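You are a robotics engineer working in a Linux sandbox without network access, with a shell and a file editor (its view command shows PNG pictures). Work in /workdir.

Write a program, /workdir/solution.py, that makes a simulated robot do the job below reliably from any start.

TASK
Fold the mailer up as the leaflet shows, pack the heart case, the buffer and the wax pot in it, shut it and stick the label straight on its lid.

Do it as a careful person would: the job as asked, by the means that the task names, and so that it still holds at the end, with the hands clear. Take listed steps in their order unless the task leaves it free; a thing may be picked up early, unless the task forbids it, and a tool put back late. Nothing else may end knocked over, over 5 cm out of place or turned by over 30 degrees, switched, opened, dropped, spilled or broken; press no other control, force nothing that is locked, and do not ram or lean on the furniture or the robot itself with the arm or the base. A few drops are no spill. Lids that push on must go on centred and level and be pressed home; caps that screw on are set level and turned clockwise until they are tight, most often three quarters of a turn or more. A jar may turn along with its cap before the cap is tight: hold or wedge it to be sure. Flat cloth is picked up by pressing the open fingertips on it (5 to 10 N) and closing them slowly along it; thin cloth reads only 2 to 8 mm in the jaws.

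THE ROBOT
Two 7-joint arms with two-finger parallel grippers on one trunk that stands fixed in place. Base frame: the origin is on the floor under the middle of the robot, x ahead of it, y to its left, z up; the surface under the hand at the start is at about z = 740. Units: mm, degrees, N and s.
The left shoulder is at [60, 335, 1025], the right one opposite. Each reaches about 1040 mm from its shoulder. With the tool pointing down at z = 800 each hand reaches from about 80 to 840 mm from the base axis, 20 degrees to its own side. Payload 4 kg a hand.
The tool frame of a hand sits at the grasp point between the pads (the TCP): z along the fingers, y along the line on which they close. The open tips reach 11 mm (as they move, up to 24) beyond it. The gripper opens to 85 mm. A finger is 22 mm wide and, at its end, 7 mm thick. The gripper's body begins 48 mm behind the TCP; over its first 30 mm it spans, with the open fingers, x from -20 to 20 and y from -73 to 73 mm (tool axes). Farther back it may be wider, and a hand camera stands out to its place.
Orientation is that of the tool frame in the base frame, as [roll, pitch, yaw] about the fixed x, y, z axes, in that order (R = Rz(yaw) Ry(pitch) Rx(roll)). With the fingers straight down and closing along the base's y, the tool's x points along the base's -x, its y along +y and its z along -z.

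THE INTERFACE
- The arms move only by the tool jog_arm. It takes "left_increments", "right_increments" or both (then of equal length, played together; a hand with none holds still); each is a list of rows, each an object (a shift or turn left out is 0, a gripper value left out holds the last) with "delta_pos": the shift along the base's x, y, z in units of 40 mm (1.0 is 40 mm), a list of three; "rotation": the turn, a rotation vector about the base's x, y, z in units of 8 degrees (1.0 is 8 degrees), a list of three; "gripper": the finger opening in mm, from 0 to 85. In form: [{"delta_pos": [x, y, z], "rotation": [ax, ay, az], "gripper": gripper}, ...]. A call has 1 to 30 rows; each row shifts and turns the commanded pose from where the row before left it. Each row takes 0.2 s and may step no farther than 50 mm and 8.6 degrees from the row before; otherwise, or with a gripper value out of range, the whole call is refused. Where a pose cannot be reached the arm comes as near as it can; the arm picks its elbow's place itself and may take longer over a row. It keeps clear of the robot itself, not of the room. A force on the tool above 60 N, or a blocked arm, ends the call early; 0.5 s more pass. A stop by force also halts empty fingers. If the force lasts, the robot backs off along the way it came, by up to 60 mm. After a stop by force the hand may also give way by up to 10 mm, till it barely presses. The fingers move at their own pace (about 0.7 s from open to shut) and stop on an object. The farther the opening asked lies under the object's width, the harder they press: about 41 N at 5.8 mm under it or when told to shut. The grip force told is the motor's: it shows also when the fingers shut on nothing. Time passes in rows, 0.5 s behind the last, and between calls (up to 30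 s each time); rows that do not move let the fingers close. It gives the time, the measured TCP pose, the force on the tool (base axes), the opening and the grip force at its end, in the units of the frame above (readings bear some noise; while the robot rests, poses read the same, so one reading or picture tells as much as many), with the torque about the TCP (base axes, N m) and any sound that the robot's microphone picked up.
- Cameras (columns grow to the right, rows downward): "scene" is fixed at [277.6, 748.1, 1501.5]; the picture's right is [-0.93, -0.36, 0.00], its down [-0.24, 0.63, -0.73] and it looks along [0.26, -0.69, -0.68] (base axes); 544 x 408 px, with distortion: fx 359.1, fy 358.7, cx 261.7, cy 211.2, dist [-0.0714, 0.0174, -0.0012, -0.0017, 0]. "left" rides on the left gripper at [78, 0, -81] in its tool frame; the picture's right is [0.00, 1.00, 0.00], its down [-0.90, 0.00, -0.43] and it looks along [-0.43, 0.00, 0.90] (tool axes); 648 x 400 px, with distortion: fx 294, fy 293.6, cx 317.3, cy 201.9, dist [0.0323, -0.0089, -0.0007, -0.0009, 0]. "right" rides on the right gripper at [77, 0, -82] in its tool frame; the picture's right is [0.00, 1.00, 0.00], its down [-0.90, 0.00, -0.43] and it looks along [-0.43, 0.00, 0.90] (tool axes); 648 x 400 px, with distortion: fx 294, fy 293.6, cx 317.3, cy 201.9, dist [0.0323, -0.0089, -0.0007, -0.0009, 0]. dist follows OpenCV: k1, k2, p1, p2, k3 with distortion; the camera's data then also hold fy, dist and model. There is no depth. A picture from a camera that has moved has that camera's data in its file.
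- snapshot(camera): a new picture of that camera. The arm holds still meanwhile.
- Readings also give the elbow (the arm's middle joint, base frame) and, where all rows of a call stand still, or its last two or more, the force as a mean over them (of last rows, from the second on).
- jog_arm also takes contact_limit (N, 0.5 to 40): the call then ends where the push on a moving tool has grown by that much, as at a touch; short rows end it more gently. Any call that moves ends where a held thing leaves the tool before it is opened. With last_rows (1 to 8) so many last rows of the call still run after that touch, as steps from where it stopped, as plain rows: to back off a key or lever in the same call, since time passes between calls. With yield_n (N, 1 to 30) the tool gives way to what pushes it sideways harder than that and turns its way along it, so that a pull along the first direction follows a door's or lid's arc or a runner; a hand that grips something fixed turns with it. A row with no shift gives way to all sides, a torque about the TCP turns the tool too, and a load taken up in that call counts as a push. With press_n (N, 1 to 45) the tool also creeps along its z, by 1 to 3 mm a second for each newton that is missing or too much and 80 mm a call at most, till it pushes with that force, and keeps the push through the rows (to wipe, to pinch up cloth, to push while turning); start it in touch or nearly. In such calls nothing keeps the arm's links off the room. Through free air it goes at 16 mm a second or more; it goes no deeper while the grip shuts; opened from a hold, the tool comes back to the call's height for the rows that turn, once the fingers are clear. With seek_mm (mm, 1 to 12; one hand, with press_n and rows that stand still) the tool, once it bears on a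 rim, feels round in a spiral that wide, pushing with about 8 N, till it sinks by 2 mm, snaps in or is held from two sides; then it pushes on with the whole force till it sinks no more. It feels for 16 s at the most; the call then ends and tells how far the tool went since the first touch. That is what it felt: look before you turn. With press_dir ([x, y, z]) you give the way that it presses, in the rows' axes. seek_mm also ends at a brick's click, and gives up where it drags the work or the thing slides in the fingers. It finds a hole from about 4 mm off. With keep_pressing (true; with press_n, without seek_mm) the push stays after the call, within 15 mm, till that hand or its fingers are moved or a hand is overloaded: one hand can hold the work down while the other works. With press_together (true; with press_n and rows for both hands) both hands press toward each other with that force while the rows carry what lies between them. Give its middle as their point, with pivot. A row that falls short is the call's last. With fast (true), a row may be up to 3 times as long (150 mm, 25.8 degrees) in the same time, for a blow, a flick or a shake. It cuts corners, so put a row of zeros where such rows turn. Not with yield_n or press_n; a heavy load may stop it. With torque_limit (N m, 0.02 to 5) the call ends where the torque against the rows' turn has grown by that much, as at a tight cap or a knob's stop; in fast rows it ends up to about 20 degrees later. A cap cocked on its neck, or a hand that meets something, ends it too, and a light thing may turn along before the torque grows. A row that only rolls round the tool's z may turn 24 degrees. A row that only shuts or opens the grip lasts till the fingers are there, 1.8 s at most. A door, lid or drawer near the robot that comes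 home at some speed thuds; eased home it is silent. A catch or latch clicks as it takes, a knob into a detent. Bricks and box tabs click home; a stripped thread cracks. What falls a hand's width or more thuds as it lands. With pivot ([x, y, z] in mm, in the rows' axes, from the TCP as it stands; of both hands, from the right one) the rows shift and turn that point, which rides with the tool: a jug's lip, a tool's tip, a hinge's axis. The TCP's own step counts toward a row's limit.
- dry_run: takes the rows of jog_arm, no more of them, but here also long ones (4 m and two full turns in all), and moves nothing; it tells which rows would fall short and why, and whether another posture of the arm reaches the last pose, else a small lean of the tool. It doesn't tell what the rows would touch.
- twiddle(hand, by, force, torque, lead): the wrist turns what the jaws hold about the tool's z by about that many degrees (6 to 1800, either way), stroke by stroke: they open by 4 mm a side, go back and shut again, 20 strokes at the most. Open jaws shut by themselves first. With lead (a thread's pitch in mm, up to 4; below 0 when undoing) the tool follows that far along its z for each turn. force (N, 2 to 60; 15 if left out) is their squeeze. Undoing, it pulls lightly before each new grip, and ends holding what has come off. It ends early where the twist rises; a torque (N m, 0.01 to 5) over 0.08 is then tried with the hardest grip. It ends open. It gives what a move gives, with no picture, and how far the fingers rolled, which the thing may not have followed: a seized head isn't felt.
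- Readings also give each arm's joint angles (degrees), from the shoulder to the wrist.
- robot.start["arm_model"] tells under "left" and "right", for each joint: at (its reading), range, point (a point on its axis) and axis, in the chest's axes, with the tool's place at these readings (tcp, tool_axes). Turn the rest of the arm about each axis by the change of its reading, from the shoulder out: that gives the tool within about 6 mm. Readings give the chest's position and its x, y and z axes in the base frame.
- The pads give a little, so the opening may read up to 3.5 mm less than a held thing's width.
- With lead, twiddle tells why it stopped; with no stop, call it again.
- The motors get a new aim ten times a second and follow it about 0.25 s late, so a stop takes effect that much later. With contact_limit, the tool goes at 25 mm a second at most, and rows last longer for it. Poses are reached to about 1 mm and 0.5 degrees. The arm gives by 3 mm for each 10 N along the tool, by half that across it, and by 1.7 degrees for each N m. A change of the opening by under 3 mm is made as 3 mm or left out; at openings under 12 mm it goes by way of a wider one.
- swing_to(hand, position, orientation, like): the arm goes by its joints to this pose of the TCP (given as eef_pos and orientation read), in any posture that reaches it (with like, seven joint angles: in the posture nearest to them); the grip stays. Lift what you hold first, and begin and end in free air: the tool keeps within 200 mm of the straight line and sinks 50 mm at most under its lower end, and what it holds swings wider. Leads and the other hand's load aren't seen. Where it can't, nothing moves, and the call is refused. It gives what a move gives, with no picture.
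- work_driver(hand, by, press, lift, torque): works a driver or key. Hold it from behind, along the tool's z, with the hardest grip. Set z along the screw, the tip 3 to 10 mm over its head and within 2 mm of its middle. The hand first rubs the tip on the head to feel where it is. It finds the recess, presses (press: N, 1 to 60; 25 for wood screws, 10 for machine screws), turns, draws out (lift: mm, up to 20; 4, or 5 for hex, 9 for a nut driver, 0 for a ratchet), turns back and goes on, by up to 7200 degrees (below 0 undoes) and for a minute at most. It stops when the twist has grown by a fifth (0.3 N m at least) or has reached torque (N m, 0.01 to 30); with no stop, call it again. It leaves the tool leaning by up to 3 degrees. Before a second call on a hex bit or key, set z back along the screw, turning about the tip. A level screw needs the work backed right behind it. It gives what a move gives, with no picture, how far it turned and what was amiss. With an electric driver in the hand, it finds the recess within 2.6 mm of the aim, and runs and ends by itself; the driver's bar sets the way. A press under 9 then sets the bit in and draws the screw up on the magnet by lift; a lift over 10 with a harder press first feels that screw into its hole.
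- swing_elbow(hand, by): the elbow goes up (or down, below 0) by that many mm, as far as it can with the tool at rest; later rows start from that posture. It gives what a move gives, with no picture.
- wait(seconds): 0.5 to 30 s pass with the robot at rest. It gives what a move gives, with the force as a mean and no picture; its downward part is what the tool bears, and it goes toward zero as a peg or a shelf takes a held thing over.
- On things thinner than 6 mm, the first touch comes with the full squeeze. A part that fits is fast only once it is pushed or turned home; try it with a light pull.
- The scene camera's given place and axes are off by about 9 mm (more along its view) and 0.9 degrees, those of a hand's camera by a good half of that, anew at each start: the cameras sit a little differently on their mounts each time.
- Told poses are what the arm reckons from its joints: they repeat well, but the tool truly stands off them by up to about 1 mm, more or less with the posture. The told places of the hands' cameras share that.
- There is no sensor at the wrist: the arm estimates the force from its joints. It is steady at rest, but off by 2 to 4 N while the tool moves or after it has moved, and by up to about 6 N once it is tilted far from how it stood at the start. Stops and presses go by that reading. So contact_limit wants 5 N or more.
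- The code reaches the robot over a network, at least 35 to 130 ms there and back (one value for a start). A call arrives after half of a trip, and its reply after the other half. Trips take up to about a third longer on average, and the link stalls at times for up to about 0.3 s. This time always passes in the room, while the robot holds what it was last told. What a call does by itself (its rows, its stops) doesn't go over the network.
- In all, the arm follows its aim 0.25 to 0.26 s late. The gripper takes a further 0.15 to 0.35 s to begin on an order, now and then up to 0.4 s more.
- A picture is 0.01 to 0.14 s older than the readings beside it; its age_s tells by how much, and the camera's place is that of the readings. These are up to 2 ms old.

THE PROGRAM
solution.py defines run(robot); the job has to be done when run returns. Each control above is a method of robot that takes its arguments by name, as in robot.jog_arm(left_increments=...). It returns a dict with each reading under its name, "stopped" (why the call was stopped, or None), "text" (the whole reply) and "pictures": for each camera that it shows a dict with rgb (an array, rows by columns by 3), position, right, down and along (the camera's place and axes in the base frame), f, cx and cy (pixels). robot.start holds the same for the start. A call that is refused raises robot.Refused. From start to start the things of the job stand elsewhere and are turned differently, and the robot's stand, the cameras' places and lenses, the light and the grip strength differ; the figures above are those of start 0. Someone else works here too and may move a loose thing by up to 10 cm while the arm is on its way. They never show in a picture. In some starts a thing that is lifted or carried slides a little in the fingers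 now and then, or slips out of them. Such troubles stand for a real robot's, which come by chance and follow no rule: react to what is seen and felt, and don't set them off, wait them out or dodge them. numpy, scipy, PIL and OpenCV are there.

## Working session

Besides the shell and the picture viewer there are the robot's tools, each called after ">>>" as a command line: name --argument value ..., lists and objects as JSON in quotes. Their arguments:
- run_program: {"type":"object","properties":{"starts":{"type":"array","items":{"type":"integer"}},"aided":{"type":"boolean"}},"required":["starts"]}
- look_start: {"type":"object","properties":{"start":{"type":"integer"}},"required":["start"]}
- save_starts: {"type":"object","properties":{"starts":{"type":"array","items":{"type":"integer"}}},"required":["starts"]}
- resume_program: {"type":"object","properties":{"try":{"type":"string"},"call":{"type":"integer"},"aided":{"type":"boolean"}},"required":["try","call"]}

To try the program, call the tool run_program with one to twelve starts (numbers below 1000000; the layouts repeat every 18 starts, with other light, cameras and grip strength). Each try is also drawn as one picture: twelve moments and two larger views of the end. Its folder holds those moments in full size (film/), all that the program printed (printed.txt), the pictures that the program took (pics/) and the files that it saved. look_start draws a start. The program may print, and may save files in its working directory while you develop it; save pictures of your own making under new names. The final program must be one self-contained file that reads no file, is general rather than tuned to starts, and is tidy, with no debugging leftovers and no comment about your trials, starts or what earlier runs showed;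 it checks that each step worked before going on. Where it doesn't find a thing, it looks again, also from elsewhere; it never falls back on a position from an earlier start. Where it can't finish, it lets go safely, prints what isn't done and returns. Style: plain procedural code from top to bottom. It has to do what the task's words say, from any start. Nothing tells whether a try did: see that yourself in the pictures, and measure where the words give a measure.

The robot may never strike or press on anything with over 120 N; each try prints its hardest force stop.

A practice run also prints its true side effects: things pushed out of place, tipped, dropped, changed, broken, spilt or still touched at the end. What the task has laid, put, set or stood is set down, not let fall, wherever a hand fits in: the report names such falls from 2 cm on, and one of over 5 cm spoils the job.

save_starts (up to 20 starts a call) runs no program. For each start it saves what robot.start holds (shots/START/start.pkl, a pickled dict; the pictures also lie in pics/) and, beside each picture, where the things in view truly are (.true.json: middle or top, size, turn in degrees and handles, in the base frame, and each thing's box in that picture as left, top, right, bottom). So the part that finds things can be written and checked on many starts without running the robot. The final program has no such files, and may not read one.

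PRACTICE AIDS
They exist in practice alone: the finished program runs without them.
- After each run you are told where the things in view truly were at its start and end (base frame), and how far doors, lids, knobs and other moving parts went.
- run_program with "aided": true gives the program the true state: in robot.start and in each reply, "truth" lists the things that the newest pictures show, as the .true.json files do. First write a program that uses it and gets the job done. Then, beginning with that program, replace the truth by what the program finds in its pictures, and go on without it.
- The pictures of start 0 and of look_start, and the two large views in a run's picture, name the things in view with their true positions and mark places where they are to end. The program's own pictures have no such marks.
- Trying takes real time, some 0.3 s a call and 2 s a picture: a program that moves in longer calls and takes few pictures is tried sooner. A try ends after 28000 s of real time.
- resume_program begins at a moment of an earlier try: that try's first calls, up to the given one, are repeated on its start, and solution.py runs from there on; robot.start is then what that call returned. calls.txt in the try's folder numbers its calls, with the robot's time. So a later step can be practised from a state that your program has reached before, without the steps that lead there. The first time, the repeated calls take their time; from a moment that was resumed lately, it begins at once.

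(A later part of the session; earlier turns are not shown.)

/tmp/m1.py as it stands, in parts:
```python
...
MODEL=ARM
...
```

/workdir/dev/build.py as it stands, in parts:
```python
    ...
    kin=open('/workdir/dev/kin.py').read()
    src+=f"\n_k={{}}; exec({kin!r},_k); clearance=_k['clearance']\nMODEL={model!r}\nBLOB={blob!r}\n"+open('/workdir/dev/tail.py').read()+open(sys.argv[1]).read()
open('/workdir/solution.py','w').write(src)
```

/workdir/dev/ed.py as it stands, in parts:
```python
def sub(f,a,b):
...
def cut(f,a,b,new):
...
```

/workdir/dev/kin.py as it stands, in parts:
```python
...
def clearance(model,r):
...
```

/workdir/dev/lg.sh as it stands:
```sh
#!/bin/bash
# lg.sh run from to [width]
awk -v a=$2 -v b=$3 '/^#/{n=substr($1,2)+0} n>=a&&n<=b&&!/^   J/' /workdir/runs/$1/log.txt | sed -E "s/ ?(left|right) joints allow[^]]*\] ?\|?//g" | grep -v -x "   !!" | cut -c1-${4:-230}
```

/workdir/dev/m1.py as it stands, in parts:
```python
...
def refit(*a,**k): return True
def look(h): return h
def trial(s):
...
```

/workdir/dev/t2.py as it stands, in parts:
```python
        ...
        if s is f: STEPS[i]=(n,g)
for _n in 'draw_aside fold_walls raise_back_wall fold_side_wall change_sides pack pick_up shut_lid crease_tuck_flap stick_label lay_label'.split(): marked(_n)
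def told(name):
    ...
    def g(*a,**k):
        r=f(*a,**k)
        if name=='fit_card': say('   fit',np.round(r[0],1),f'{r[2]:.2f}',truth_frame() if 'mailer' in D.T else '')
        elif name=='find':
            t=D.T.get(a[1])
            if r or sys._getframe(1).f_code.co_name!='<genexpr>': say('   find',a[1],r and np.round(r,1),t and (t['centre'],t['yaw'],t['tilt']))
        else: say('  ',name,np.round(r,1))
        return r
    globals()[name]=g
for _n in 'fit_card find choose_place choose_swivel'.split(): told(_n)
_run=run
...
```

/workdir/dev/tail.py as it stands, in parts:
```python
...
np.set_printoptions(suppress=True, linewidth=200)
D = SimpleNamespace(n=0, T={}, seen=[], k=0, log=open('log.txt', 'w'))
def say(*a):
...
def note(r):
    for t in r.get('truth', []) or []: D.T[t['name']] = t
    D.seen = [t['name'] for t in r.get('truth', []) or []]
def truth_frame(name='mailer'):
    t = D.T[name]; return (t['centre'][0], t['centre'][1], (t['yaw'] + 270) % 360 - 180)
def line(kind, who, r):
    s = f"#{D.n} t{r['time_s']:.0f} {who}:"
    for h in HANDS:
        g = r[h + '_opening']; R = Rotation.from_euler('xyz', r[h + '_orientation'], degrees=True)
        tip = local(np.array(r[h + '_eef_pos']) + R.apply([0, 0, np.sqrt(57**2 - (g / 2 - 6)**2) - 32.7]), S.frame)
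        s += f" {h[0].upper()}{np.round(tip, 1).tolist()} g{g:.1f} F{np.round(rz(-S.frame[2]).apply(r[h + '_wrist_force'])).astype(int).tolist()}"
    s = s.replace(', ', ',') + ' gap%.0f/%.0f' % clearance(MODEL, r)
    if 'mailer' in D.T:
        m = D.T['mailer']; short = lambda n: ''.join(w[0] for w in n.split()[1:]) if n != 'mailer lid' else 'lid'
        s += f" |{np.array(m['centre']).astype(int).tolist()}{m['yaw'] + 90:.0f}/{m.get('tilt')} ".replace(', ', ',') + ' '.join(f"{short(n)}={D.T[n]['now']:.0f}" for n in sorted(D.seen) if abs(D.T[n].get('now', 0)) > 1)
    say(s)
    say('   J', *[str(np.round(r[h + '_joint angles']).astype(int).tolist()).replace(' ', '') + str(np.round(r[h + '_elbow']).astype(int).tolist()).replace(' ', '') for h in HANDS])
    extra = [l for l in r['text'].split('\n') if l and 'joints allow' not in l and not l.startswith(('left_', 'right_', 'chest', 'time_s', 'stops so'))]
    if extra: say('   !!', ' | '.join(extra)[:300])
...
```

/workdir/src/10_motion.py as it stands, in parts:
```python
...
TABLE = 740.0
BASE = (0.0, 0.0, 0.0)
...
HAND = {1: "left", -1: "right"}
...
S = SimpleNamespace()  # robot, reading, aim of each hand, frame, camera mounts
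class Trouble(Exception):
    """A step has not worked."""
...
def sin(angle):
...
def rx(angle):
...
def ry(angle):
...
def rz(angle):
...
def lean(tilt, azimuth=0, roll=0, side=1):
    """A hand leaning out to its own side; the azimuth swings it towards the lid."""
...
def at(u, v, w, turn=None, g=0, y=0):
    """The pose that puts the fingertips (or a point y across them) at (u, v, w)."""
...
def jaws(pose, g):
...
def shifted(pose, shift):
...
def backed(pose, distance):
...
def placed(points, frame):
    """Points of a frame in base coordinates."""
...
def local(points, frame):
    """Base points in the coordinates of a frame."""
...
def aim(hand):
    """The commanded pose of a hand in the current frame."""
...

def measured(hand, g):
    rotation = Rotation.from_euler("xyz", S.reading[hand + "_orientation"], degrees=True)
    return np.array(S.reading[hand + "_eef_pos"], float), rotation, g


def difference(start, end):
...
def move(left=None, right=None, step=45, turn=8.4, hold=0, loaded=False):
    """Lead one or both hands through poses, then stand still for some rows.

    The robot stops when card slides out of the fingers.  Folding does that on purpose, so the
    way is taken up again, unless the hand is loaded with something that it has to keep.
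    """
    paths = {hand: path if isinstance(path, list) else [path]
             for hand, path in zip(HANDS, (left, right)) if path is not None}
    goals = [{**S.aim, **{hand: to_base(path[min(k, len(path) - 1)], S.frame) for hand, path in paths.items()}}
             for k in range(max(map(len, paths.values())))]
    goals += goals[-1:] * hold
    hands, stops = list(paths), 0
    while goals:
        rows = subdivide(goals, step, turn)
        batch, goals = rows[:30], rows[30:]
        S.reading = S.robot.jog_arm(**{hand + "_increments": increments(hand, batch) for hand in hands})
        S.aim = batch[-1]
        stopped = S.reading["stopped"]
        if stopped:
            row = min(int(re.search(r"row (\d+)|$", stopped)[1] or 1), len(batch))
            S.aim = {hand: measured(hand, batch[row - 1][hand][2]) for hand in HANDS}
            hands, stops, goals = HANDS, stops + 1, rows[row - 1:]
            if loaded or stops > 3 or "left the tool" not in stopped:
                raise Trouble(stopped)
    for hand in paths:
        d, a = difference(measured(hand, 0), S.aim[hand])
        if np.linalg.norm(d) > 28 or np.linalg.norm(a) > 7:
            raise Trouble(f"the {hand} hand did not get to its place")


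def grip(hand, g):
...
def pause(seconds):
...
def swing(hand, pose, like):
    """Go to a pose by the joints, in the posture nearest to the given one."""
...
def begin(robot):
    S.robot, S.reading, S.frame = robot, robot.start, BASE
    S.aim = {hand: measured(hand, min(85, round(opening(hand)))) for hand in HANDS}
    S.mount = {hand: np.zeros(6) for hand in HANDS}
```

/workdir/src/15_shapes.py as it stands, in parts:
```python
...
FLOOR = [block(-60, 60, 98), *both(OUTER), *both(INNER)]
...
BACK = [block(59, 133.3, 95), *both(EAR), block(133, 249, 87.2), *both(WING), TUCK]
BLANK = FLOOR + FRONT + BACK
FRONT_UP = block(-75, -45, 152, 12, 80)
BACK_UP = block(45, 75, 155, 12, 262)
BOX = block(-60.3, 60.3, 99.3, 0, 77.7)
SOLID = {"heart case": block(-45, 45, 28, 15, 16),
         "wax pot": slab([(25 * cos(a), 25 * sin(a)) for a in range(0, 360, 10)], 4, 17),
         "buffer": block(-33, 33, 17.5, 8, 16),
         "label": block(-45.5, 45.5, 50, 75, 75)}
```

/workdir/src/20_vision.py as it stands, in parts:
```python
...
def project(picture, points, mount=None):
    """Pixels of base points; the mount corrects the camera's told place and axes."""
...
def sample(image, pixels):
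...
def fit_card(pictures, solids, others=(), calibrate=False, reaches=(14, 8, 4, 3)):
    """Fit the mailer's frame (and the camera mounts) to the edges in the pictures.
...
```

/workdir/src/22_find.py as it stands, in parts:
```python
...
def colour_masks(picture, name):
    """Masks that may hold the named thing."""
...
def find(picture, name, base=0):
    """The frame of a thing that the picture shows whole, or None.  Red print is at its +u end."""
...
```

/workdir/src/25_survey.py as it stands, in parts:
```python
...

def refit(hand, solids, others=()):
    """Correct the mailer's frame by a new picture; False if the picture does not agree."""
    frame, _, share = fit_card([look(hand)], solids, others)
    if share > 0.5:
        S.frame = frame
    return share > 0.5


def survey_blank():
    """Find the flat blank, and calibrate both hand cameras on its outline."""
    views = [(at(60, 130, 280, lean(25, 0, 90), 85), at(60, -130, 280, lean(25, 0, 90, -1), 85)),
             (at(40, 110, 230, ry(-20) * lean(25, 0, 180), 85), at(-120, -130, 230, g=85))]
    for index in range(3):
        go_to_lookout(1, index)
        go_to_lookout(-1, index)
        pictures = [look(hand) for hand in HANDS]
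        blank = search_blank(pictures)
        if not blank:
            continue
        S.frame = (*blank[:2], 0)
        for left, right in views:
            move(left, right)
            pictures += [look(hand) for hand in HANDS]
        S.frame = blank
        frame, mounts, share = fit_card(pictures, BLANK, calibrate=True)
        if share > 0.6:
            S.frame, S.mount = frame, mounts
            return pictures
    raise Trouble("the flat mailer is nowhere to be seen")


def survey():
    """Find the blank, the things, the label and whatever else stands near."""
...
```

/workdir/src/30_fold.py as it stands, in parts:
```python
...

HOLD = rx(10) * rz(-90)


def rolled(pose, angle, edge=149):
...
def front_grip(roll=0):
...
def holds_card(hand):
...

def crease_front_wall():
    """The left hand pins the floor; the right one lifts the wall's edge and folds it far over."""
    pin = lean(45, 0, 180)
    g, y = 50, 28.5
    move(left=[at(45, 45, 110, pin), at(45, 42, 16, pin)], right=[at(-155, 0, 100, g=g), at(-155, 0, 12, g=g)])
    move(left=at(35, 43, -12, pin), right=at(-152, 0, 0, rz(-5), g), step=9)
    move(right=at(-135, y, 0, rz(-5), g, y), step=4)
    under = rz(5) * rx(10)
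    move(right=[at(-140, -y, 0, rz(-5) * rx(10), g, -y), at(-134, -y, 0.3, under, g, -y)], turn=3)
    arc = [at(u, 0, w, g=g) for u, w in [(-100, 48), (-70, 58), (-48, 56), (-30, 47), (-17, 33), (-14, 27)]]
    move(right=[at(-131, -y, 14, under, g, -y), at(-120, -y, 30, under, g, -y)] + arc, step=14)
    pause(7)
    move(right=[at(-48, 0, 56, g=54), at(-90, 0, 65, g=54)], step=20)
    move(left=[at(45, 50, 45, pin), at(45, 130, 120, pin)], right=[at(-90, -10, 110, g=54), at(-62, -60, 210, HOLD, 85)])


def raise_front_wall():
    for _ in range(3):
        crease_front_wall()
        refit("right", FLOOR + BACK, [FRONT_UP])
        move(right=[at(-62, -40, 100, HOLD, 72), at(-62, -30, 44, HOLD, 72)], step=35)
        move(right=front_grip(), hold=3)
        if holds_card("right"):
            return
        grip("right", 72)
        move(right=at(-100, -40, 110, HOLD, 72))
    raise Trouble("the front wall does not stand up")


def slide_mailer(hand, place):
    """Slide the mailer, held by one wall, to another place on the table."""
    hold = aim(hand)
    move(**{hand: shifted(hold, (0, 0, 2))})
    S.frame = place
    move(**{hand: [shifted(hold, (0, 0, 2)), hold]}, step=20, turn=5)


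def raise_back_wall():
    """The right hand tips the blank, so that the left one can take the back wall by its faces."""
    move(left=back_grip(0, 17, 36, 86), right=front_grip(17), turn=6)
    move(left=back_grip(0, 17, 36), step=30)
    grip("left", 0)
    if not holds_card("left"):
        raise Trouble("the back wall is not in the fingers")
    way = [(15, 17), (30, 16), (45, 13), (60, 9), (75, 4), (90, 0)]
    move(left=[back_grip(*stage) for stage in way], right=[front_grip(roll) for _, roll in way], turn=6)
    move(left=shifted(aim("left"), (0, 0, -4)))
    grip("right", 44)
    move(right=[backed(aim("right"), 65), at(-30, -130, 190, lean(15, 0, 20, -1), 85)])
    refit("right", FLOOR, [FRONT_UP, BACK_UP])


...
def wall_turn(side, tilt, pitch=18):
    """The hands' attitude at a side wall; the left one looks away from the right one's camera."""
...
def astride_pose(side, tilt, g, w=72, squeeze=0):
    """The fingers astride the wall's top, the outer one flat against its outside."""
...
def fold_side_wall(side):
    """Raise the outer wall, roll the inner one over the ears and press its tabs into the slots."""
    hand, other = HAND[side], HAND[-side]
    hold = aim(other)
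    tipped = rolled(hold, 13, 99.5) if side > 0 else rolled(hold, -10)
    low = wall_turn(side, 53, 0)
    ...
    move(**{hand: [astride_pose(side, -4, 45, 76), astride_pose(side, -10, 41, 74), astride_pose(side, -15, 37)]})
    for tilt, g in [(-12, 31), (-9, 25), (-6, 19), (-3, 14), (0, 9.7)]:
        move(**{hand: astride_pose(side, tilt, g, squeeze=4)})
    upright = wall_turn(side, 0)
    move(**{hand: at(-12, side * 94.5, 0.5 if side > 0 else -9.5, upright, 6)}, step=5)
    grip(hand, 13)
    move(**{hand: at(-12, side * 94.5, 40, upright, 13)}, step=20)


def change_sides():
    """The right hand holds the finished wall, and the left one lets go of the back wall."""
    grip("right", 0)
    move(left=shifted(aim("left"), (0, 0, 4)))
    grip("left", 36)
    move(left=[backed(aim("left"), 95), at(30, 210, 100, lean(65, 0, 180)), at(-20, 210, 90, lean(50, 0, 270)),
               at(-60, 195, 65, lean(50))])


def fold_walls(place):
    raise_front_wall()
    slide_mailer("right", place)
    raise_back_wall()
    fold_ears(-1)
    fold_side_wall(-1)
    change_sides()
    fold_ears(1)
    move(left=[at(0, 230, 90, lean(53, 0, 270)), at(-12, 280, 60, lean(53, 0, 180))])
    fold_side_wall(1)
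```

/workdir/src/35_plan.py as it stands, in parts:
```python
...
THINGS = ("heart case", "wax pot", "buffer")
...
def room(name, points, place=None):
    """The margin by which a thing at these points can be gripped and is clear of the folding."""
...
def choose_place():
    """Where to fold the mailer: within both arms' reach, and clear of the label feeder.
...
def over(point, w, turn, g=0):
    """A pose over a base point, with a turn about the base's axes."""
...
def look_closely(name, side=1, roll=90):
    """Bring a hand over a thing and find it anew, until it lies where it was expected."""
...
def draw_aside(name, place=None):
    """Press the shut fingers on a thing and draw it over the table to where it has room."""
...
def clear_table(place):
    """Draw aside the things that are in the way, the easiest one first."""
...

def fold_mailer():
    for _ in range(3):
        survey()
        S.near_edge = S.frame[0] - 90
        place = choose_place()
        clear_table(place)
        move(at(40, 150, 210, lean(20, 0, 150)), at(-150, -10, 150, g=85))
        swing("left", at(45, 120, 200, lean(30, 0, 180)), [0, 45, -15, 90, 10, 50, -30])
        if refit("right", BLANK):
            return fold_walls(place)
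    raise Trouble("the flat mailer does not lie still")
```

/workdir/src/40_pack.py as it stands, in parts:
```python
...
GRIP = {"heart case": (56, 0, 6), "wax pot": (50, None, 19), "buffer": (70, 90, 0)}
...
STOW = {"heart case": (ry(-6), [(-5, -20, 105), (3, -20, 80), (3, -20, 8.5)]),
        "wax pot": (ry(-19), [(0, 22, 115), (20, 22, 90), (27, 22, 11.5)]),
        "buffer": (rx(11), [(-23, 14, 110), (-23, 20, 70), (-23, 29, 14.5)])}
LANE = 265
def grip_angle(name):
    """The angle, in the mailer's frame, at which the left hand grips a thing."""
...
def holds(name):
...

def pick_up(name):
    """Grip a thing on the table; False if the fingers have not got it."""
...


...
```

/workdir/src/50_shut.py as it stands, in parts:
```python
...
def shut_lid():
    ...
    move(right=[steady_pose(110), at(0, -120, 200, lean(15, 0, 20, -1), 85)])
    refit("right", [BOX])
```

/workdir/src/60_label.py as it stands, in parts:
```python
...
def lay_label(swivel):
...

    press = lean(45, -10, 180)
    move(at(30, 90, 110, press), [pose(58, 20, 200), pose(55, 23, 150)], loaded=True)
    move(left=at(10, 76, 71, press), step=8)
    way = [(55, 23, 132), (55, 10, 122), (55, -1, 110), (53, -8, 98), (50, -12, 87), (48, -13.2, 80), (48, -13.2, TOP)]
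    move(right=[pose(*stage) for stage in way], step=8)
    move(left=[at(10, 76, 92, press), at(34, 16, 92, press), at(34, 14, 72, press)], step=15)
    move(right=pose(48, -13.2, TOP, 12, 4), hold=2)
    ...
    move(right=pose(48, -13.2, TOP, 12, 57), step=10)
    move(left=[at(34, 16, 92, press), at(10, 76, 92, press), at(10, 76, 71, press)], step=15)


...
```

View /tmp/a.png

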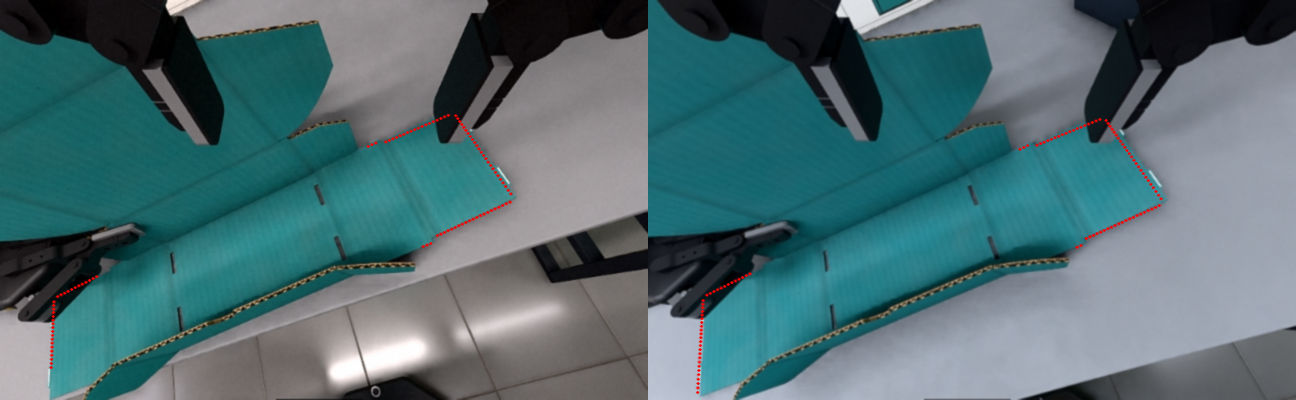

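```bash
cd /workdir; dev/lg.sh 068_start0 118 184 250 | grep -v '^MARK' | sed -E 's/ (lbe|lfe|rbe|rfe|low|row|bw)=(89|90|91)//g; s/(smooth_label|tuck_in|crease_tuck_flap|fold_wing|take_corner|lay_label|peel_label)/\1/' | cut -c1-190 | awk '!/smooth_label/ || ++n<3 || n>10'
```

```text
#118 t236 stow: L[-22.3,14.1,111.4] g75.9 F[0,0,-1] R[-19.6,-248.9,199.4] g0.0 F[0,2,1] gap167/174 |[516,-13,741]5/0 fw=89 liw=99 lwt=81 rwt=79
#119 t237 pack: L[-20.1,20.3,150.4] g84.7 F[0,1,-2] R[-19.6,-248.6,199.3] g0.0 F[0,2,2] gap186/255 |[516,-13,741]5/0 fw=89 liw=99 lwt=81 rwt=79
#120 pic left pack
#121 t242 fold_wings: L[-49.3,170.9,180.6] g0.0 F[2,1,-3] R[-20.2,-169.1,209.2] g36.1 F[1,1,1] gap320/501 |[516,-13,741]5/0 liw=99 lwt=81 rlw=1 rwt=79
#122 t243 fold_wings: L[-50.1,170.7,180.3] g0.0 F[2,2,-4] R[-20.1,-169.2,209.2] g36.1 F[1,1,0] gap320/500 |[516,-13,741]5/0 liw=99 lwt=81 rlw=1 rwt=79
#123 t245 take_corner: L[-50.0,170.9,180.2] g0.0 F[2,2,-4] R[59.3,-56.3,171.1] g36.1 F[-1,-1,0] gap231/425 |[516,-13,741]5/0 lwt=81 riw=100 rlw=1 rwt=79
#124 t248 take_corner: L[-50.0,170.5,180.3] g0.0 F[2,2,-4] R[59.4,-55.9,170.5] g2.9 F[-2,-2,1] gap236/425 |[516,-13,741]5/0 lwt=81 riw=100 rlw=1 rwt=79
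#125 t250 fold_wing: L[83.5,132.2,135.8] g0.0 F[2,3,-4] R[60.1,-55.1,170.5] g2.9 F[-1,-1,0] gap183/442 |[517,-12,742]4/0 liw=99 lwt=81 rlw=1 rwt=79
#126 t253 fold_wing: L[43.6,42.5,136.3] g0.0 F[0,4,-4] R[61.4,-55.7,170.6] g2.9 F[0,0,1] gap98/354 |[519,-12,742]4/0 liw=99 llw=172 lwt=81 rlw=1 rwt=79
#127 t258 fold_wing: L[43.5,42.4,136.3] g0.0 F[0,4,-4] R[61.3,-55.7,170.7] g3.3 F[0,0,1] gap97/354 |[519,-12,742]4/0 liw=99 llw=172 lwt=81 rwt=79
#128 t260 fold_wing: L[-0.1,159.1,150.8] g0.0 F[3,1,-6] R[60.0,-55.0,170.6] g2.9 F[-2,0,1] gap213/463 |[517,-12,742]4/0 liw=99 llw=100 lwt=81 rwt=79
#129 t263 fold_wings: L[10.6,170.3,220.1] g36.1 F[3,2,-4] R[60.0,-55.0,170.6] g2.9 F[-1,0,1] gap218/428 |[517,-12,742]4/0 llw=100 riw=100 rwt=79
#130 t265 take_corner: L[59.0,57.8,172.8] g36.1 F[3,2,-4] R[60.0,-55.0,170.6] g2.9 F[-1,1,0] gap102/317 |[517,-12,742]4/0 liw=99 llw=100 lwt=81 riw=100 rwt=79
#131 t266 take_corner: L[59.1,57.3,172.1] g2.9 F[3,1,-4] R[59.8,-54.9,170.6] g2.9 F[-2,1,0] gap100/317 |[517,-12,742]4/0 liw=99 llw=100 lwt=81 riw=100 rwt=79
#132 t268 fold_wings: L[59.0,57.2,172.1] g2.9 F[3,1,-4] R[59.8,-55.3,170.8] g29.9 F[-1,1,0] gap101/317 |[517,-12,742]5/0 liw=99 llw=100 lwt=81 riw=100 rwt=79
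#133 t270 fold_wings: L[59.0,57.3,172.1] g3.3 F[3,2,-2] R[10.9,-188.6,198.5] g0.0 F[-2,1,1] gap240/468 |[517,-12,742]4/0 liw=99 llw=100 lwt=81 rwt=79
#134 t273 fold_wing: L[59.1,57.1,172.1] g3.3 F[3,2,-3] R[84.5,-130.2,135.0] g0.0 F[-1,1,0] gap184/441 |[517,-12,742]4/0 llw=100 lwt=81 riw=100 rwt=79
#135 t277 fold_wing: L[61.0,58.5,172.4] g3.3 F[5,4,-3] R[44.8,-40.3,134.6] g0.0 F[-4,1,0] gap99/354 |[520,-11,742]5/0 llw=100 lwt=81 riw=100 rlw=172 rwt=79
#136 t281 fold_wing: L[60.9,58.6,172.4] g3.3 F[4,4,-3] R[45.1,-40.2,134.5] g0.0 F[-4,1,0] gap99/354 |[520,-11,742]5/0 llw=100 lwt=81 riw=100 rlw=172 rwt=79
#137 t283 fold_wing: L[59.3,57.5,172.2] g3.3 F[3,2,-3] R[0.6,-158.0,149.1] g0.0 F[-1,1,-1] gap214/466 |[518,-12,742]5/0 llw=100 lwt=81 riw=100 rlw=100 rwt=79
#138 t285 crease_tuck_flap: L[59.3,57.8,172.2] g3.3 F[4,2,-3] R[-14.2,-98.9,76.7] g14.1 F[0,1,0] gap159/336 |[518,-11,742]5/0 llw=100 lwt=81 riw=100 rlw=100 rwt=79
#139 t286 crease_tuck_flap: L[59.1,57.7,172.2] g2.9 F[4,2,-3] R[-13.8,-98.4,71.6] g15.6 F[-8,-4,30] gap160/337 |[518,-11,741]5/0 llw=100 lwt=81 riw=86 rlw=100 rwt=94
#140 t287 crease_tuck_flap: L[58.6,57.6,172.7] g24.0 F[3,2,-3] R[-13.7,-98.4,71.6] g15.6 F[-7,-4,30] gap157/335 |[518,-11,741]5/0 llw=100 lwt=81 riw=86 rlw=100 rwt=94
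#141 t289 crease_tuck_flap: L[58.3,58.2,240.2] g29.9 F[4,3,-5] R[-13.6,-98.3,71.6] g15.6 F[-7,-3,30] gap174/316 |[518,-11,741]5/0 fw=89 llw=100 riw=86 rlw=100 rwt=94
#142 t291 crease_tuck_flap: L[58.7,57.7,240.4] g2.9 F[3,3,-5] R[-13.6,-98.3,71.6] g15.6 F[-7,-3,30] gap177/318 |[518,-11,741]5/0 fw=89 llw=100 riw=86 rlw=100 rwt=94
#143 t296 crease_tuck_flap: L[17.5,58.2,191.7] g2.9 F[2,4,-2] R[-13.4,-97.9,71.6] g15.6 F[-6,-3,29] gap155/328 |[518,-11,741]5/0 llw=100 lwt=81 lid=-2 riw=86 rlw=100 rwt=94 tf=92
#144 t298 crease_tuck_flap: L[25.7,58.2,223.2] g2.9 F[3,3,-4] R[-13.4,-97.9,71.6] g15.6 F[-6,-3,29] gap162/318 |[518,-11,741]5/0 fw=90 llw=100 riw=86 rlw=100 rwt=94 tf=51
#145 t299 crease_tuck_flap: L[25.6,58.2,222.9] g24.0 F[3,2,-6] R[-13.3,-97.9,71.6] g15.6 F[-6,-3,29] gap159/316 |[518,-11,741]5/0 fw=90 llw=100 riw=86 rlw=100 rwt=94 tf=50
#146 t304 crease_tuck_flap: L[71.6,-0.4,240.3] g44.0 F[0,0,1] R[-13.1,-97.9,71.5] g16.1 F[-5,-1,29] gap117/159 |[519,-11,741]5/0 fw=90 riw=86 rlw=100 rwt=94 tf=50
#147 t308 tuck_in: L[-13.4,-0.2,123.4] g49.9 F[-3,1,3] R[-13.0,-97.8,71.6] g16.1 F[-5,-1,29] gap41/161 |[519,-11,741]5/0 fw=90 llw=100 lid=46 riw=86 rlw=100 rwt=94 tf=109
#148 t310 tuck_in: L[-22.8,-0.5,97.7] g48.0 F[-2,2,1] R[-12.9,-97.8,71.6] g16.1 F[-5,-1,29] gap30/176 |[519,-11,741]5/0 fw=90 llw=100 lid=63 riw=86 rlw=100 rwt=94 tf=114
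#149 t312 tuck_in: L[-31.2,0.0,100.6] g48.8 F[3,1,-1] R[-12.9,-97.7,71.5] g16.1 F[-5,-1,29] gap32/173 |[519,-11,741]5/0 fw=89 llw=100 lid=65 riw=86 rlw=100 rwt=94 tf=106
#150 t313 tuck_in: L[-41.4,-0.2,96.5] g51.9 F[2,1,0] R[-12.9,-97.7,71.5] g16.1 F[-5,-1,29] gap29/173 |[519,-11,741]5/0 fw=89 llw=100 lid=72 riw=86 rlw=100 rwt=94 tf=103
#151 t315 tuck_in: L[-41.0,-0.5,82.7] g51.9 F[8,4,17] R[-12.9,-97.7,71.5] g16.1 F[-5,-1,29] gap13/176 |[519,-11,741]5/0 fw=89 llw=100 lid=83 riw=86 rlw=104 rwt=94 tf=96
#152 t318 tuck_in: L[-42.5,-0.6,81.5] g51.7 F[6,4,16] R[-12.9,-97.7,71.5] g16.1 F[-5,-1,29] gap12/177 |[519,-11,741]5/0 fw=89 llw=100 lid=84 riw=86 rlw=108 rwt=94 tf=95
#153 t319 tuck_in: L[-50.8,-0.4,99.2] g49.3 F[0,0,-2] R[-12.8,-97.7,71.5] g16.1 F[-5,-1,30] gap27/171 |[519,-11,741]5/0 fw=89 llw=100 lid=84 riw=86 rlw=110 rwt=94 tf=95
#154 t322 shut_lid: L[20.1,150.0,200.7] g85.1 F[1,1,-4] R[-12.8,-97.7,71.5] g16.1 F[-5,-1,30] gap215/362 |[519,-11,741]5/0 fw=89 lid=84 riw=86 rlw=110 rwt=94 tf=95
#155 t324 shut_lid: L[20.6,149.9,200.2] g85.1 F[1,1,-4] R[1.2,-117.3,198.4] g85.1 F[1,1,0] gap171/336 |[518,-12,741]4/0 llw=100 lwt=81 lid=84 riw=86 rlw=110 rwt=94
#156 pic right refit
   fit [519.5 -14.2   4.6] 0.62 (518.0, -12.0, 4.0)
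#157 t326 look_closely: L[18.7,151.1,200.2] g85.1 F[1,1,-3] R[94.8,-374.9,194.6] g85.1 F[0,0,1] gap396/465 |[518,-12,741]4/0 liw=99 llw=100 lwt=81 lid=84 tf=95
#158 pic right look_closely
   find label [ 691.9 -386.8   25.2] ([691.0, -386.0, 815.0], -65.0, 0)
   choose_swivel 0
#159 t329 peel_label: L[73.5,545.6,200.1] g85.1 F[2,1,-4] R[-65.1,35.8,88.2] g31.9 F[1,3,3] gap439/556 |[518,-12,741]4/0 liw=99 llw=100 lwt=81 lid=84 tf=95
#160 t330 peel_label: L[73.5,545.6,200.1] g85.1 F[2,1,-4] R[-24.4,36.1,79.3] g31.9 F[0,1,3] gap422/546 |[518,-12,741]4/0 liw=99 llw=100 lwt=81 lid=84 tf=95
#161 t331 peel_label: L[73.5,545.6,200.1] g85.1 F[2,1,-4] R[-23.7,36.2,80.3] g0.4 F[2,2,5] gap422/546 |[518,-12,741]4/0 liw=99 llw=100 lwt=81 lid=84 tf=95
#162 t333 peel_label: L[73.5,545.6,200.2] g85.1 F[2,0,-4] R[-18.9,36.1,84.9] g0.4 F[-2,3,-1] gap391/477 |[518,-12,741]4/0 liw=99 llw=100 lwt=81 lid=84 tf=95
#163 t338 peel_label: L[73.5,545.6,200.0] g85.1 F[2,0,-4] R[10.1,35.8,210.0] g0.4 F[1,0,1] gap392/513 |[518,-12,741]4/0 liw=99 llw=100 lwt=81 lid=84 tf=95
#164 t340 lay_label: L[29.9,89.3,109.2] g0.0 F[2,3,-3] R[15.6,17.5,160.3] g0.4 F[-1,-1,2] gap56/168 |[518,-12,741]4/0 liw=99 llw=100 lwt=81 lid=84 rwt=94 tf=95
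#165 t342 lay_label: L[16.2,77.6,83.0] g0.0 F[7,9,18] R[15.2,16.9,159.5] g0.4 F[-1,0,1] gap58/148 |[517,-16,741]4/0 fw=89 liw=99 llw=100 lwt=81 lid=85 tf=95
#166 t346 lay_label: L[15.7,77.2,81.8] g0.0 F[7,8,16] R[-21.2,17.2,87.9] g0.4 F[-3,1,4] gap44/189 |[516,-16,741]4/0 fw=89 liw=99 llw=100 lwt=81 lid=87 rlw=116 tf=93
#167 t348 lay_label: L[34.3,13.6,81.6] g0.0 F[0,8,14] R[-20.8,16.5,85.1] g0.4 F[-2,1,-1] gap36/147 |[517,-17,741]4/0 fw=89 liw=99 llw=100 lwt=81 lid=90 tf=90
#168 t350 lay_label: L[34.2,12.9,81.2] g0.0 F[0,6,12] R[-24.0,16.8,89.3] g12.1 F[1,1,1] gap32/146 |[516,-17,741]4/0 fw=89 liw=98 llw=100 lwt=81 lid=91 tf=89
#169 t351 lay_label: L[34.4,12.7,81.2] g0.0 F[0,6,12] R[-36.3,16.7,103.2] g12.1 F[1,0,2] gap40/148 |[516,-17,741]4/0 fw=89 liw=98 llw=100 lwt=81 lid=91 tf=88
#170 t353 lay_label: L[34.4,12.7,81.2] g0.0 F[1,6,12] R[-59.7,16.7,128.5] g12.1 F[-1,1,1] gap53/149 |[516,-17,741]4/0 fw=89 liw=98 llw=100 lwt=81 lid=92 tf=88
#171 t355 lay_label: L[10.0,73.2,80.1] g0.0 F[0,2,13] R[-60.0,16.6,128.7] g12.1 F[0,0,1] gap73/181 |[516,-17,741]4/0 fw=89 liw=90 llw=100 lwt=91 lid=92 tf=88
#172 t359 smooth_label: L[10.1,73.2,80.0] g0.0 F[0,2,13] R[2.2,-16.9,89.0] g0.0 F[0,0,2] gap58/233 |[516,-17,741]4/0 liw=89 llw=100 lwt=91 lid=92 rlw=124 rwt=93 tf=88
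#173 t361 smooth_label: L[10.2,73.3,79.8] g0.0 F[1,2,12] R[2.7,-17.6,86.4] g0.0 F[0,2,0] gap58/231 |[516,-17,741]4/0 liw=87 llw=100 lwt=93 lid=92 rlw=126 rwt=93
#182 t382 smooth_label: L[10.3,76.0,100.2] g0.0 F[4,2,-5] R[0.8,-17.4,129.6] g0.0 F[0,2,1] gap64/247 |[516,-16,741]4/0 liw=87 llw=100 lwt=92 lid=92 rlw=126 rwt=93 tf=88
#183 t383 smooth_label: L[10.0,189.9,169.3] g0.0 F[2,3,-4] R[-32.7,-16.4,207.0] g84.7 F[1,0,2] gap160/321 |[516,-16,741]4/0 fw=89 liw=87 llw=100 lwt=92 lid=92 rlw=126 rwt=93 tf=88
#184 pic right stick_label
   find label [522.3 -33.5   5.1] ([521.0, -33.0, 816.0], -85.0, 2)
```

```bash
cd /workdir; python - <<'E'
exec(open('/workdir/dev/ed.py').read())
# sounds
sub('10_motion.py','''        S.aim = batch[-1]
''','''        S.aim = batch[-1]
        S.clicks += S.reading["text"].count("click")
''')
sub('10_motion.py','S.robot, S.reading, S.frame = robot, robot.start, BASE','S.robot, S.reading, S.frame, S.clicks = robot, robot.start, BASE, 0')
sub('10_motion.py','''def measured(hand, g):''','''def support(hand):
    """The upward force on a hand."""
    return S.reading[hand + "_wrist_force"][2]


def measured(hand, g):''')
cut('25_survey.py','def refit','def survey_blank','''def refit(hands, solids, others=(), tolerance=0):
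    """Correct the mailer's frame, if it is off by more than the tolerance in new pictures.

    Returns False if the mailer is not where it was thought to be.
    """
    frame, _, share = fit_card([look(hand) for hand in hands], solids, others)
    if share > 0.45 and np.linalg.norm(np.subtract(frame, S.frame) * (1, 1, 2)) > tolerance:
        S.frame = frame
    return share > 0.45


''')
cut('30_fold.py','def crease_front_wall','def slide_mailer','''def crease_front_wall():
    """The left hand pins the floor; the right one lifts the wall's edge and folds it far over."""
    g, y = 50, 28.5
    move(left=at(35, 43, -12, PIN), right=at(-152, 0, 0, rz(-5), g), step=9)
    move(right=at(-135, y, 0, rz(-5), g, y), step=4)
    under = rz(5) * rx(10)
    move(right=[at(-140, -y, 0, rz(-5) * rx(10), g, -y), at(-134, -y, 0.3, under, g, -y)], turn=3)
    arc = [at(u, 0, w, g=g) for u, w in [(-100, 48), (-70, 58), (-48, 56), (-30, 47), (-17, 33), (-14, 27)]]
    move(right=[at(-131, -y, 14, under, g, -y), at(-120, -y, 30, under, g, -y)] + arc, step=14)
    pause(7)
    move(right=[at(-48, 0, 56, g=54), at(-90, 0, 65, g=54)], step=20)


def raise_front_wall():
    """Fold up the front wall and take hold of it; False if the blank has to be sought anew."""
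    move(at(40, 150, 210, lean(20, 0, 150)), at(-150, -10, 150, g=85))
    swing("left", at(45, 120, 200, lean(30, 0, 180)), [0, 45, -15, 90, 10, 50, -30])
    if not refit(["right"], BLANK):
        return False
    move([at(45, 45, 110, PIN), at(45, 42, 16, PIN)], [at(-155, 0, 100, g=50), at(-155, 0, 12, g=50)])
    in_place = refit(["left"], BLANK, tolerance=99)
    if in_place:
        crease_front_wall()
    move([at(45, 50, 45, PIN), at(45, 130, 120, PIN)], [at(-90, -10, 110, g=54), at(-62, -60, 210, HOLD, 85)])
    if not (in_place and refit(["right"], FLOOR + BACK, [FRONT_UP])):
        return False
    move(right=[at(-62, -40, 100, HOLD, 72), at(-62, -30, 44, HOLD, 72)], step=35)
    move(right=front_grip(), hold=3)
    if holds_card("right"):
        return True
    move(right=[at(-62, -30, 44, HOLD, 72), at(-62, -60, 210, HOLD, 85)], hold=2)
    return False


''')
sub('30_fold.py','HOLD = rx(10) * rz(-90)\n','HOLD = rx(10) * rz(-90)\nPIN = lean(45, 0, 180)\n')
sub('30_fold.py','refit("right", FLOOR, [FRONT_UP, BACK_UP])','refit(["right"], FLOOR, [FRONT_UP, BACK_UP], tolerance=6)')
cut('30_fold.py','    for tilt, g in [(-12, 31)','def change_sides','''    for tilt, g in [(-12, 31), (-9, 25), (-6, 19), (-3, 14), (0, 9.7)]:
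        move(**{hand: astride_pose(side, tilt, g, squeeze=4)})
    latch_side_wall(side)


def latch_side_wall(side):
    """Pinch the doubled wall and stroke it down until both tabs have clicked into their slots."""
    hand, upright = HAND[side], wall_turn(side, 0)
    S.clicks = 0
    for attempt in range(3):
        move(**{hand: at(-12, side * 94.5, (0.5 if side > 0 else -9.5) - 3 * attempt, upright, 6)}, step=5)
        grip(hand, 20 if S.clicks > 1 else 13)
        move(**{hand: jaws(at(-12, side * 94.5, 40, upright, 13), aim(hand)[2])}, step=20)
        if S.clicks > 1:
            return
        grip(hand, 6)
    raise Trouble(f"the tabs of the {hand} wall have not clicked home")


def level_wall_tops():
    """Both hands let go of the side walls and press their tops level."""
    def pose(side, w, g=0):
        return at(-12, side * 94, w + 3 * (side > 0), wall_turn(side, 0), g)

    move(jaws(aim("left"), 20), jaws(aim("right"), 20), hold=1)
    move(pose(1, 88, 20), pose(-1, 88, 20))
    move(pose(1, 86), pose(-1, 86), hold=2)
    move(*([pose(side, w) for w in (70, 70, 70, 90)] for side in (1, -1)), step=8)


''')
sub('30_fold.py','''    raise_front_wall()
    slide_mailer''','''    slide_mailer''')
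sub('30_fold.py','''    fold_side_wall(1)
''','''    fold_side_wall(1)
    level_wall_tops()
''')
cut('35_plan.py','def fold_mailer',None,'''def fold_mailer():
    for _ in range(4):
        survey()
        S.near_edge = S.frame[0] - 90
        place = choose_place()
        clear_table(place)
        if raise_front_wall():
            return fold_walls(place)
    raise Trouble("the front wall does not stand up")


''')
cut('40_pack.py','def pick_up',None,'''def grip_pose(name, w, g):
    """The left hand over a thing, in the attitude to grip it."""
    width, _, tilt = GRIP[name]
    u, v, _ = local((*S.where[name][:2], TABLE), S.frame)
    return jaws(at(u, v, w + 11 * sin(tilt), rz(grip_angle(name)) * ry(-tilt), width), g)


def pick_up(name):
    """Grip a thing on the table; False if it has gone from under the hand."""
    width = GRIP[name][0]
    wide = min(85, width + 22)
    look_closely(name)
    if room(name, S.where[name][:2]) < -15:
        draw_aside(name)
    move(left=grip_pose(name, 70, wide))
    expected, S.where[name] = grip_pose(name, 70, wide), find(look("left"), name) or S.where[name]
    shift, turn = difference(expected, grip_pose(name, 70, wide))
    if np.linalg.norm(shift) > 15 or np.linalg.norm(turn) > 15:
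        return False
    move(left=[grip_pose(name, 30, wide), grip_pose(name, 5, wide)], step=25)
    if support("left") < 12:
        grip("left", width - 6)
        if holds(name):
            return True
        grip("left", wide)
    move(left=grip_pose(name, 70, wide))
    return False


def stow(name):
    """Carry the gripped thing low round the upright lid and set it down in the box.

    If the way is blocked, the thing is put back where it lay.  False if it was not set down in the box.
    """
    width = GRIP[name][0]
    turn, way = STOW[name]
    gripped = aim("left")
    lifted = shifted(gripped, (0, 0, 28))
    aside = shifted(lifted, (0, max(0, LANE - lifted[0][1]), 0))
    halfway = at(aside[0][0] / 2, (aside[0][1] + LANE) / 2, 38, rz(grip_angle(name) / 2) * turn, width)
    low = [lifted, aside, halfway, at(-15, LANE, 42, turn, width)]
    high = [at(*point, turn, width) for point in [(-15, 200, 125)] + way]
    done = [gripped]
    try:
        for path, step in [(low, 45), (high[:-1], 45), (high[-1:], 20)]:
            move(left=[jaws(pose, width - 6) for pose in path], step=step, loaded=True)
            if not holds(name):
                raise Trouble(f"the {name} has slipped out")
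            done += path
    except Trouble:
        if holds(name):
            move(left=[shifted(aim("left"), (0, 0, 15))] + [jaws(pose, width - 6) for pose in done[::-1]])
            grip("left", width + 14)
        else:
            S.where[name] = (*S.aim["left"][0][:2], 0)
        move(left=shifted(aim("left"), (0, 0, 145 - aim("left")[0][2])))
        return False
    grip("left", width + 6)
    if name == "heart case":
        move(left=at(3, -20, 34, turn, width + 6))
        nudge_heart_case(-12, -41)
    else:
        move(left=[at(*point, turn, width + 6) for point in way[1::-1]], step=30)
    return True


def nudge_heart_case(start, end):
    """Draw the heart case sideways in the box with the shut fingers on its top."""
    turn = ry(-6)
    move(left=[at(3, start, 34, turn), at(3, start, 27, turn)], hold=2)
    move(left=[at(3, start, 15, turn), at(3, end, 15, turn), at(3, end, 27, turn)], step=8)
    move(left=[at(3, -12, 80, turn), at(-10, 0, 120, turn)])


def packed():
    """The names of the things that show in the box."""
    move(left=[at(-20, min(LANE, aim("left")[0][1]), 140, rz(40), 85), at(15, 0, 130, ry(-5), 85)])
    picture = look("left")
    u, v = np.mgrid[-50:55:2, -84:85:2]
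    pixels = project(picture, placed(np.c_[u.ravel(), v.ravel(), np.full(u.size, 19)], S.frame))[None]
    return [name for name in THINGS if 4 * sample(np.uint8(colour_masks(picture, name)[-1]), pixels).sum() > 700]


def pack():
    high = at(-30, 200, 320, rz(140), 85)
    move([backed(aim("left"), 30), high], [backed(aim("right"), 30), at(-20, -250, 200, lean(30, 0, 20, -1))])
    swing("left", at(-30, LANE, 320, rz(90), 85), [0, 15, -20, 90, 5, 75, 80])
    for name in THINGS:
        for _ in range(6):
            if aim("left")[0][1] < 150 or aim("left")[0][2] > 300:
                move(left=at(-15, LANE, 140, rz(80), 85))
            if pick_up(name) and (stow(name) or aim("left")[0][1] < 170 and name in packed()):
                break
        else:
            raise Trouble(f"the {name} could not be packed")
        del S.where[name]
    move(left=at(-10, -12, 110, ry(-6)))
    nudge_heart_case(-38, -30)
    missing = set(THINGS) - set(packed())
    if missing:
        raise Trouble(f"the box does not show: {', '.join(missing)}")


''')
sub('50_shut.py','refit("right", [BOX])','refit(["right"], [BOX])')
sub('60_label.py','''    move(at(30, 90, 110, press), [pose(58, 20, 200), pose(55, 23, 150)], loaded=True)
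    move(left=at(10, 76, 71, press), step=8)
''','''    move(at(10, 73, 92, press), [pose(58, 20, 200), pose(55, 23, 150)], loaded=True)
    move(left=at(10, 76, 73, press), step=8)
''')
sub('60_label.py','[at(10, 76, 92, press), at(34, 16, 92, press), at(34, 14, 72, press)]','[at(10, 71, 92, press), at(34, 8, 92, press), at(34, 14, 73, press)]')
sub('60_label.py','[at(34, 16, 92, press), at(10, 76, 92, press), at(10, 76, 71, press)]','[at(34, 8, 92, press), at(10, 71, 92, press), at(10, 76, 73, press)]')
sub('60_label.py','at(10, 73, 92, press)','[at(10, 90, 130, press), at(10, 71, 92, press)]')
s=open('/workdir/dev/tail.py').read()
s=s.replace("    for t in r.get('truth', []) or []: D.T[t['name']] = t\n","""    for t in r.get('truth', []) or []:
        o = D.T.get(t['name'])
        if o and t['name'] in SOLID and (np.linalg.norm(np.subtract(o['centre'], t['centre'])) > 2.5 or abs(o['yaw'] - t['yaw']) > 2): D.moved.append(f"{t['name'][0]}{np.round(local(t['centre'], S.frame)).astype(int).tolist()}{t['yaw'] - S.frame[2]:.0f}/{t['tilt']}".replace(' ', ''))
        D.T[t['name']] = t
""").replace("n=0, T={},","n=0, T={}, moved=[],").replace("    say(s)\n","    say(s, *D.moved); D.moved = []\n")
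s=s.replace("for n in sorted(D.seen) if abs(D.T[n].get('now', 0)) > 1)","for n in sorted(D.seen) if 'now' in D.T[n] and abs(D.T[n]['now'] - D.was.get(n, 0)) > 1.5)\n        D.was.update({n: D.T[n]['now'] for n in D.seen if 'now' in D.T[n] and abs(D.T[n]['now'] - D.was.get(n, 0)) > 1.5})").replace("moved=[],","moved=[], was={},")
s=s.replace("s += f\" {h[0].upper()}{np.round(tip, 1).tolist()} g{g:.1f} F{np.round(rz(-S.frame[2]).apply(r[h + '_wrist_force'])).astype(int).tolist()}\"","new = f\" {h[0].upper()}{np.round(tip, 1).tolist()} g{g:.1f} F{np.round(rz(-S.frame[2]).apply(r[h + '_wrist_force'])).astype(int).tolist()}\"\n        now = np.r_[r[h + '_eef_pos'], g, np.array(r[h + '_wrist_force']) / 3]\n        if np.abs(now - D.was.get(h, 0)).max() > 1: s += new; D.was[h] = now")
s=s.replace("s = s.replace(', ', ',') + ' gap%.0f/%.0f' % clearance(MODEL, r)","gp = clearance(MODEL, r); s = s.replace(', ', ',') + (' gap%.0f/%.0f' % gp) * int(min(gp) < 25)")
open('/workdir/dev/tail.py','w').write(s)
s=open('/workdir/dev/t2.py').read()
s=s.replace("'draw_aside fold_walls","'raise_front_wall draw_aside fold_walls").replace("        else: say('  ',name,np.round(r,1))","        elif name=='packed': say('   packed',r)\n        else: say('  ',name,np.round(r,1))").replace("'fit_card find ","'packed fit_card find ")
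open('/workdir/dev/t2.py','w').write(s)
s=open('/workdir/dev/m1.py').read()
s=s.replace("def look(h)","def packed():\n    move(left=[at(-20, min(LANE, aim('left')[0][1]), 140, rz(40), 85), at(15, 0, 130, ry(-5), 85)]); return list(THINGS)\ndef look(h)")
open('/workdir/dev/m1.py','w').write(s)
E
time python dev/m1.py "range(18)" | grep -v ' ok$'; python dev/build.py dev/t2.py
```

```text
real	1m49.841s
user	2m31.103s
sys	0m0.508s
```

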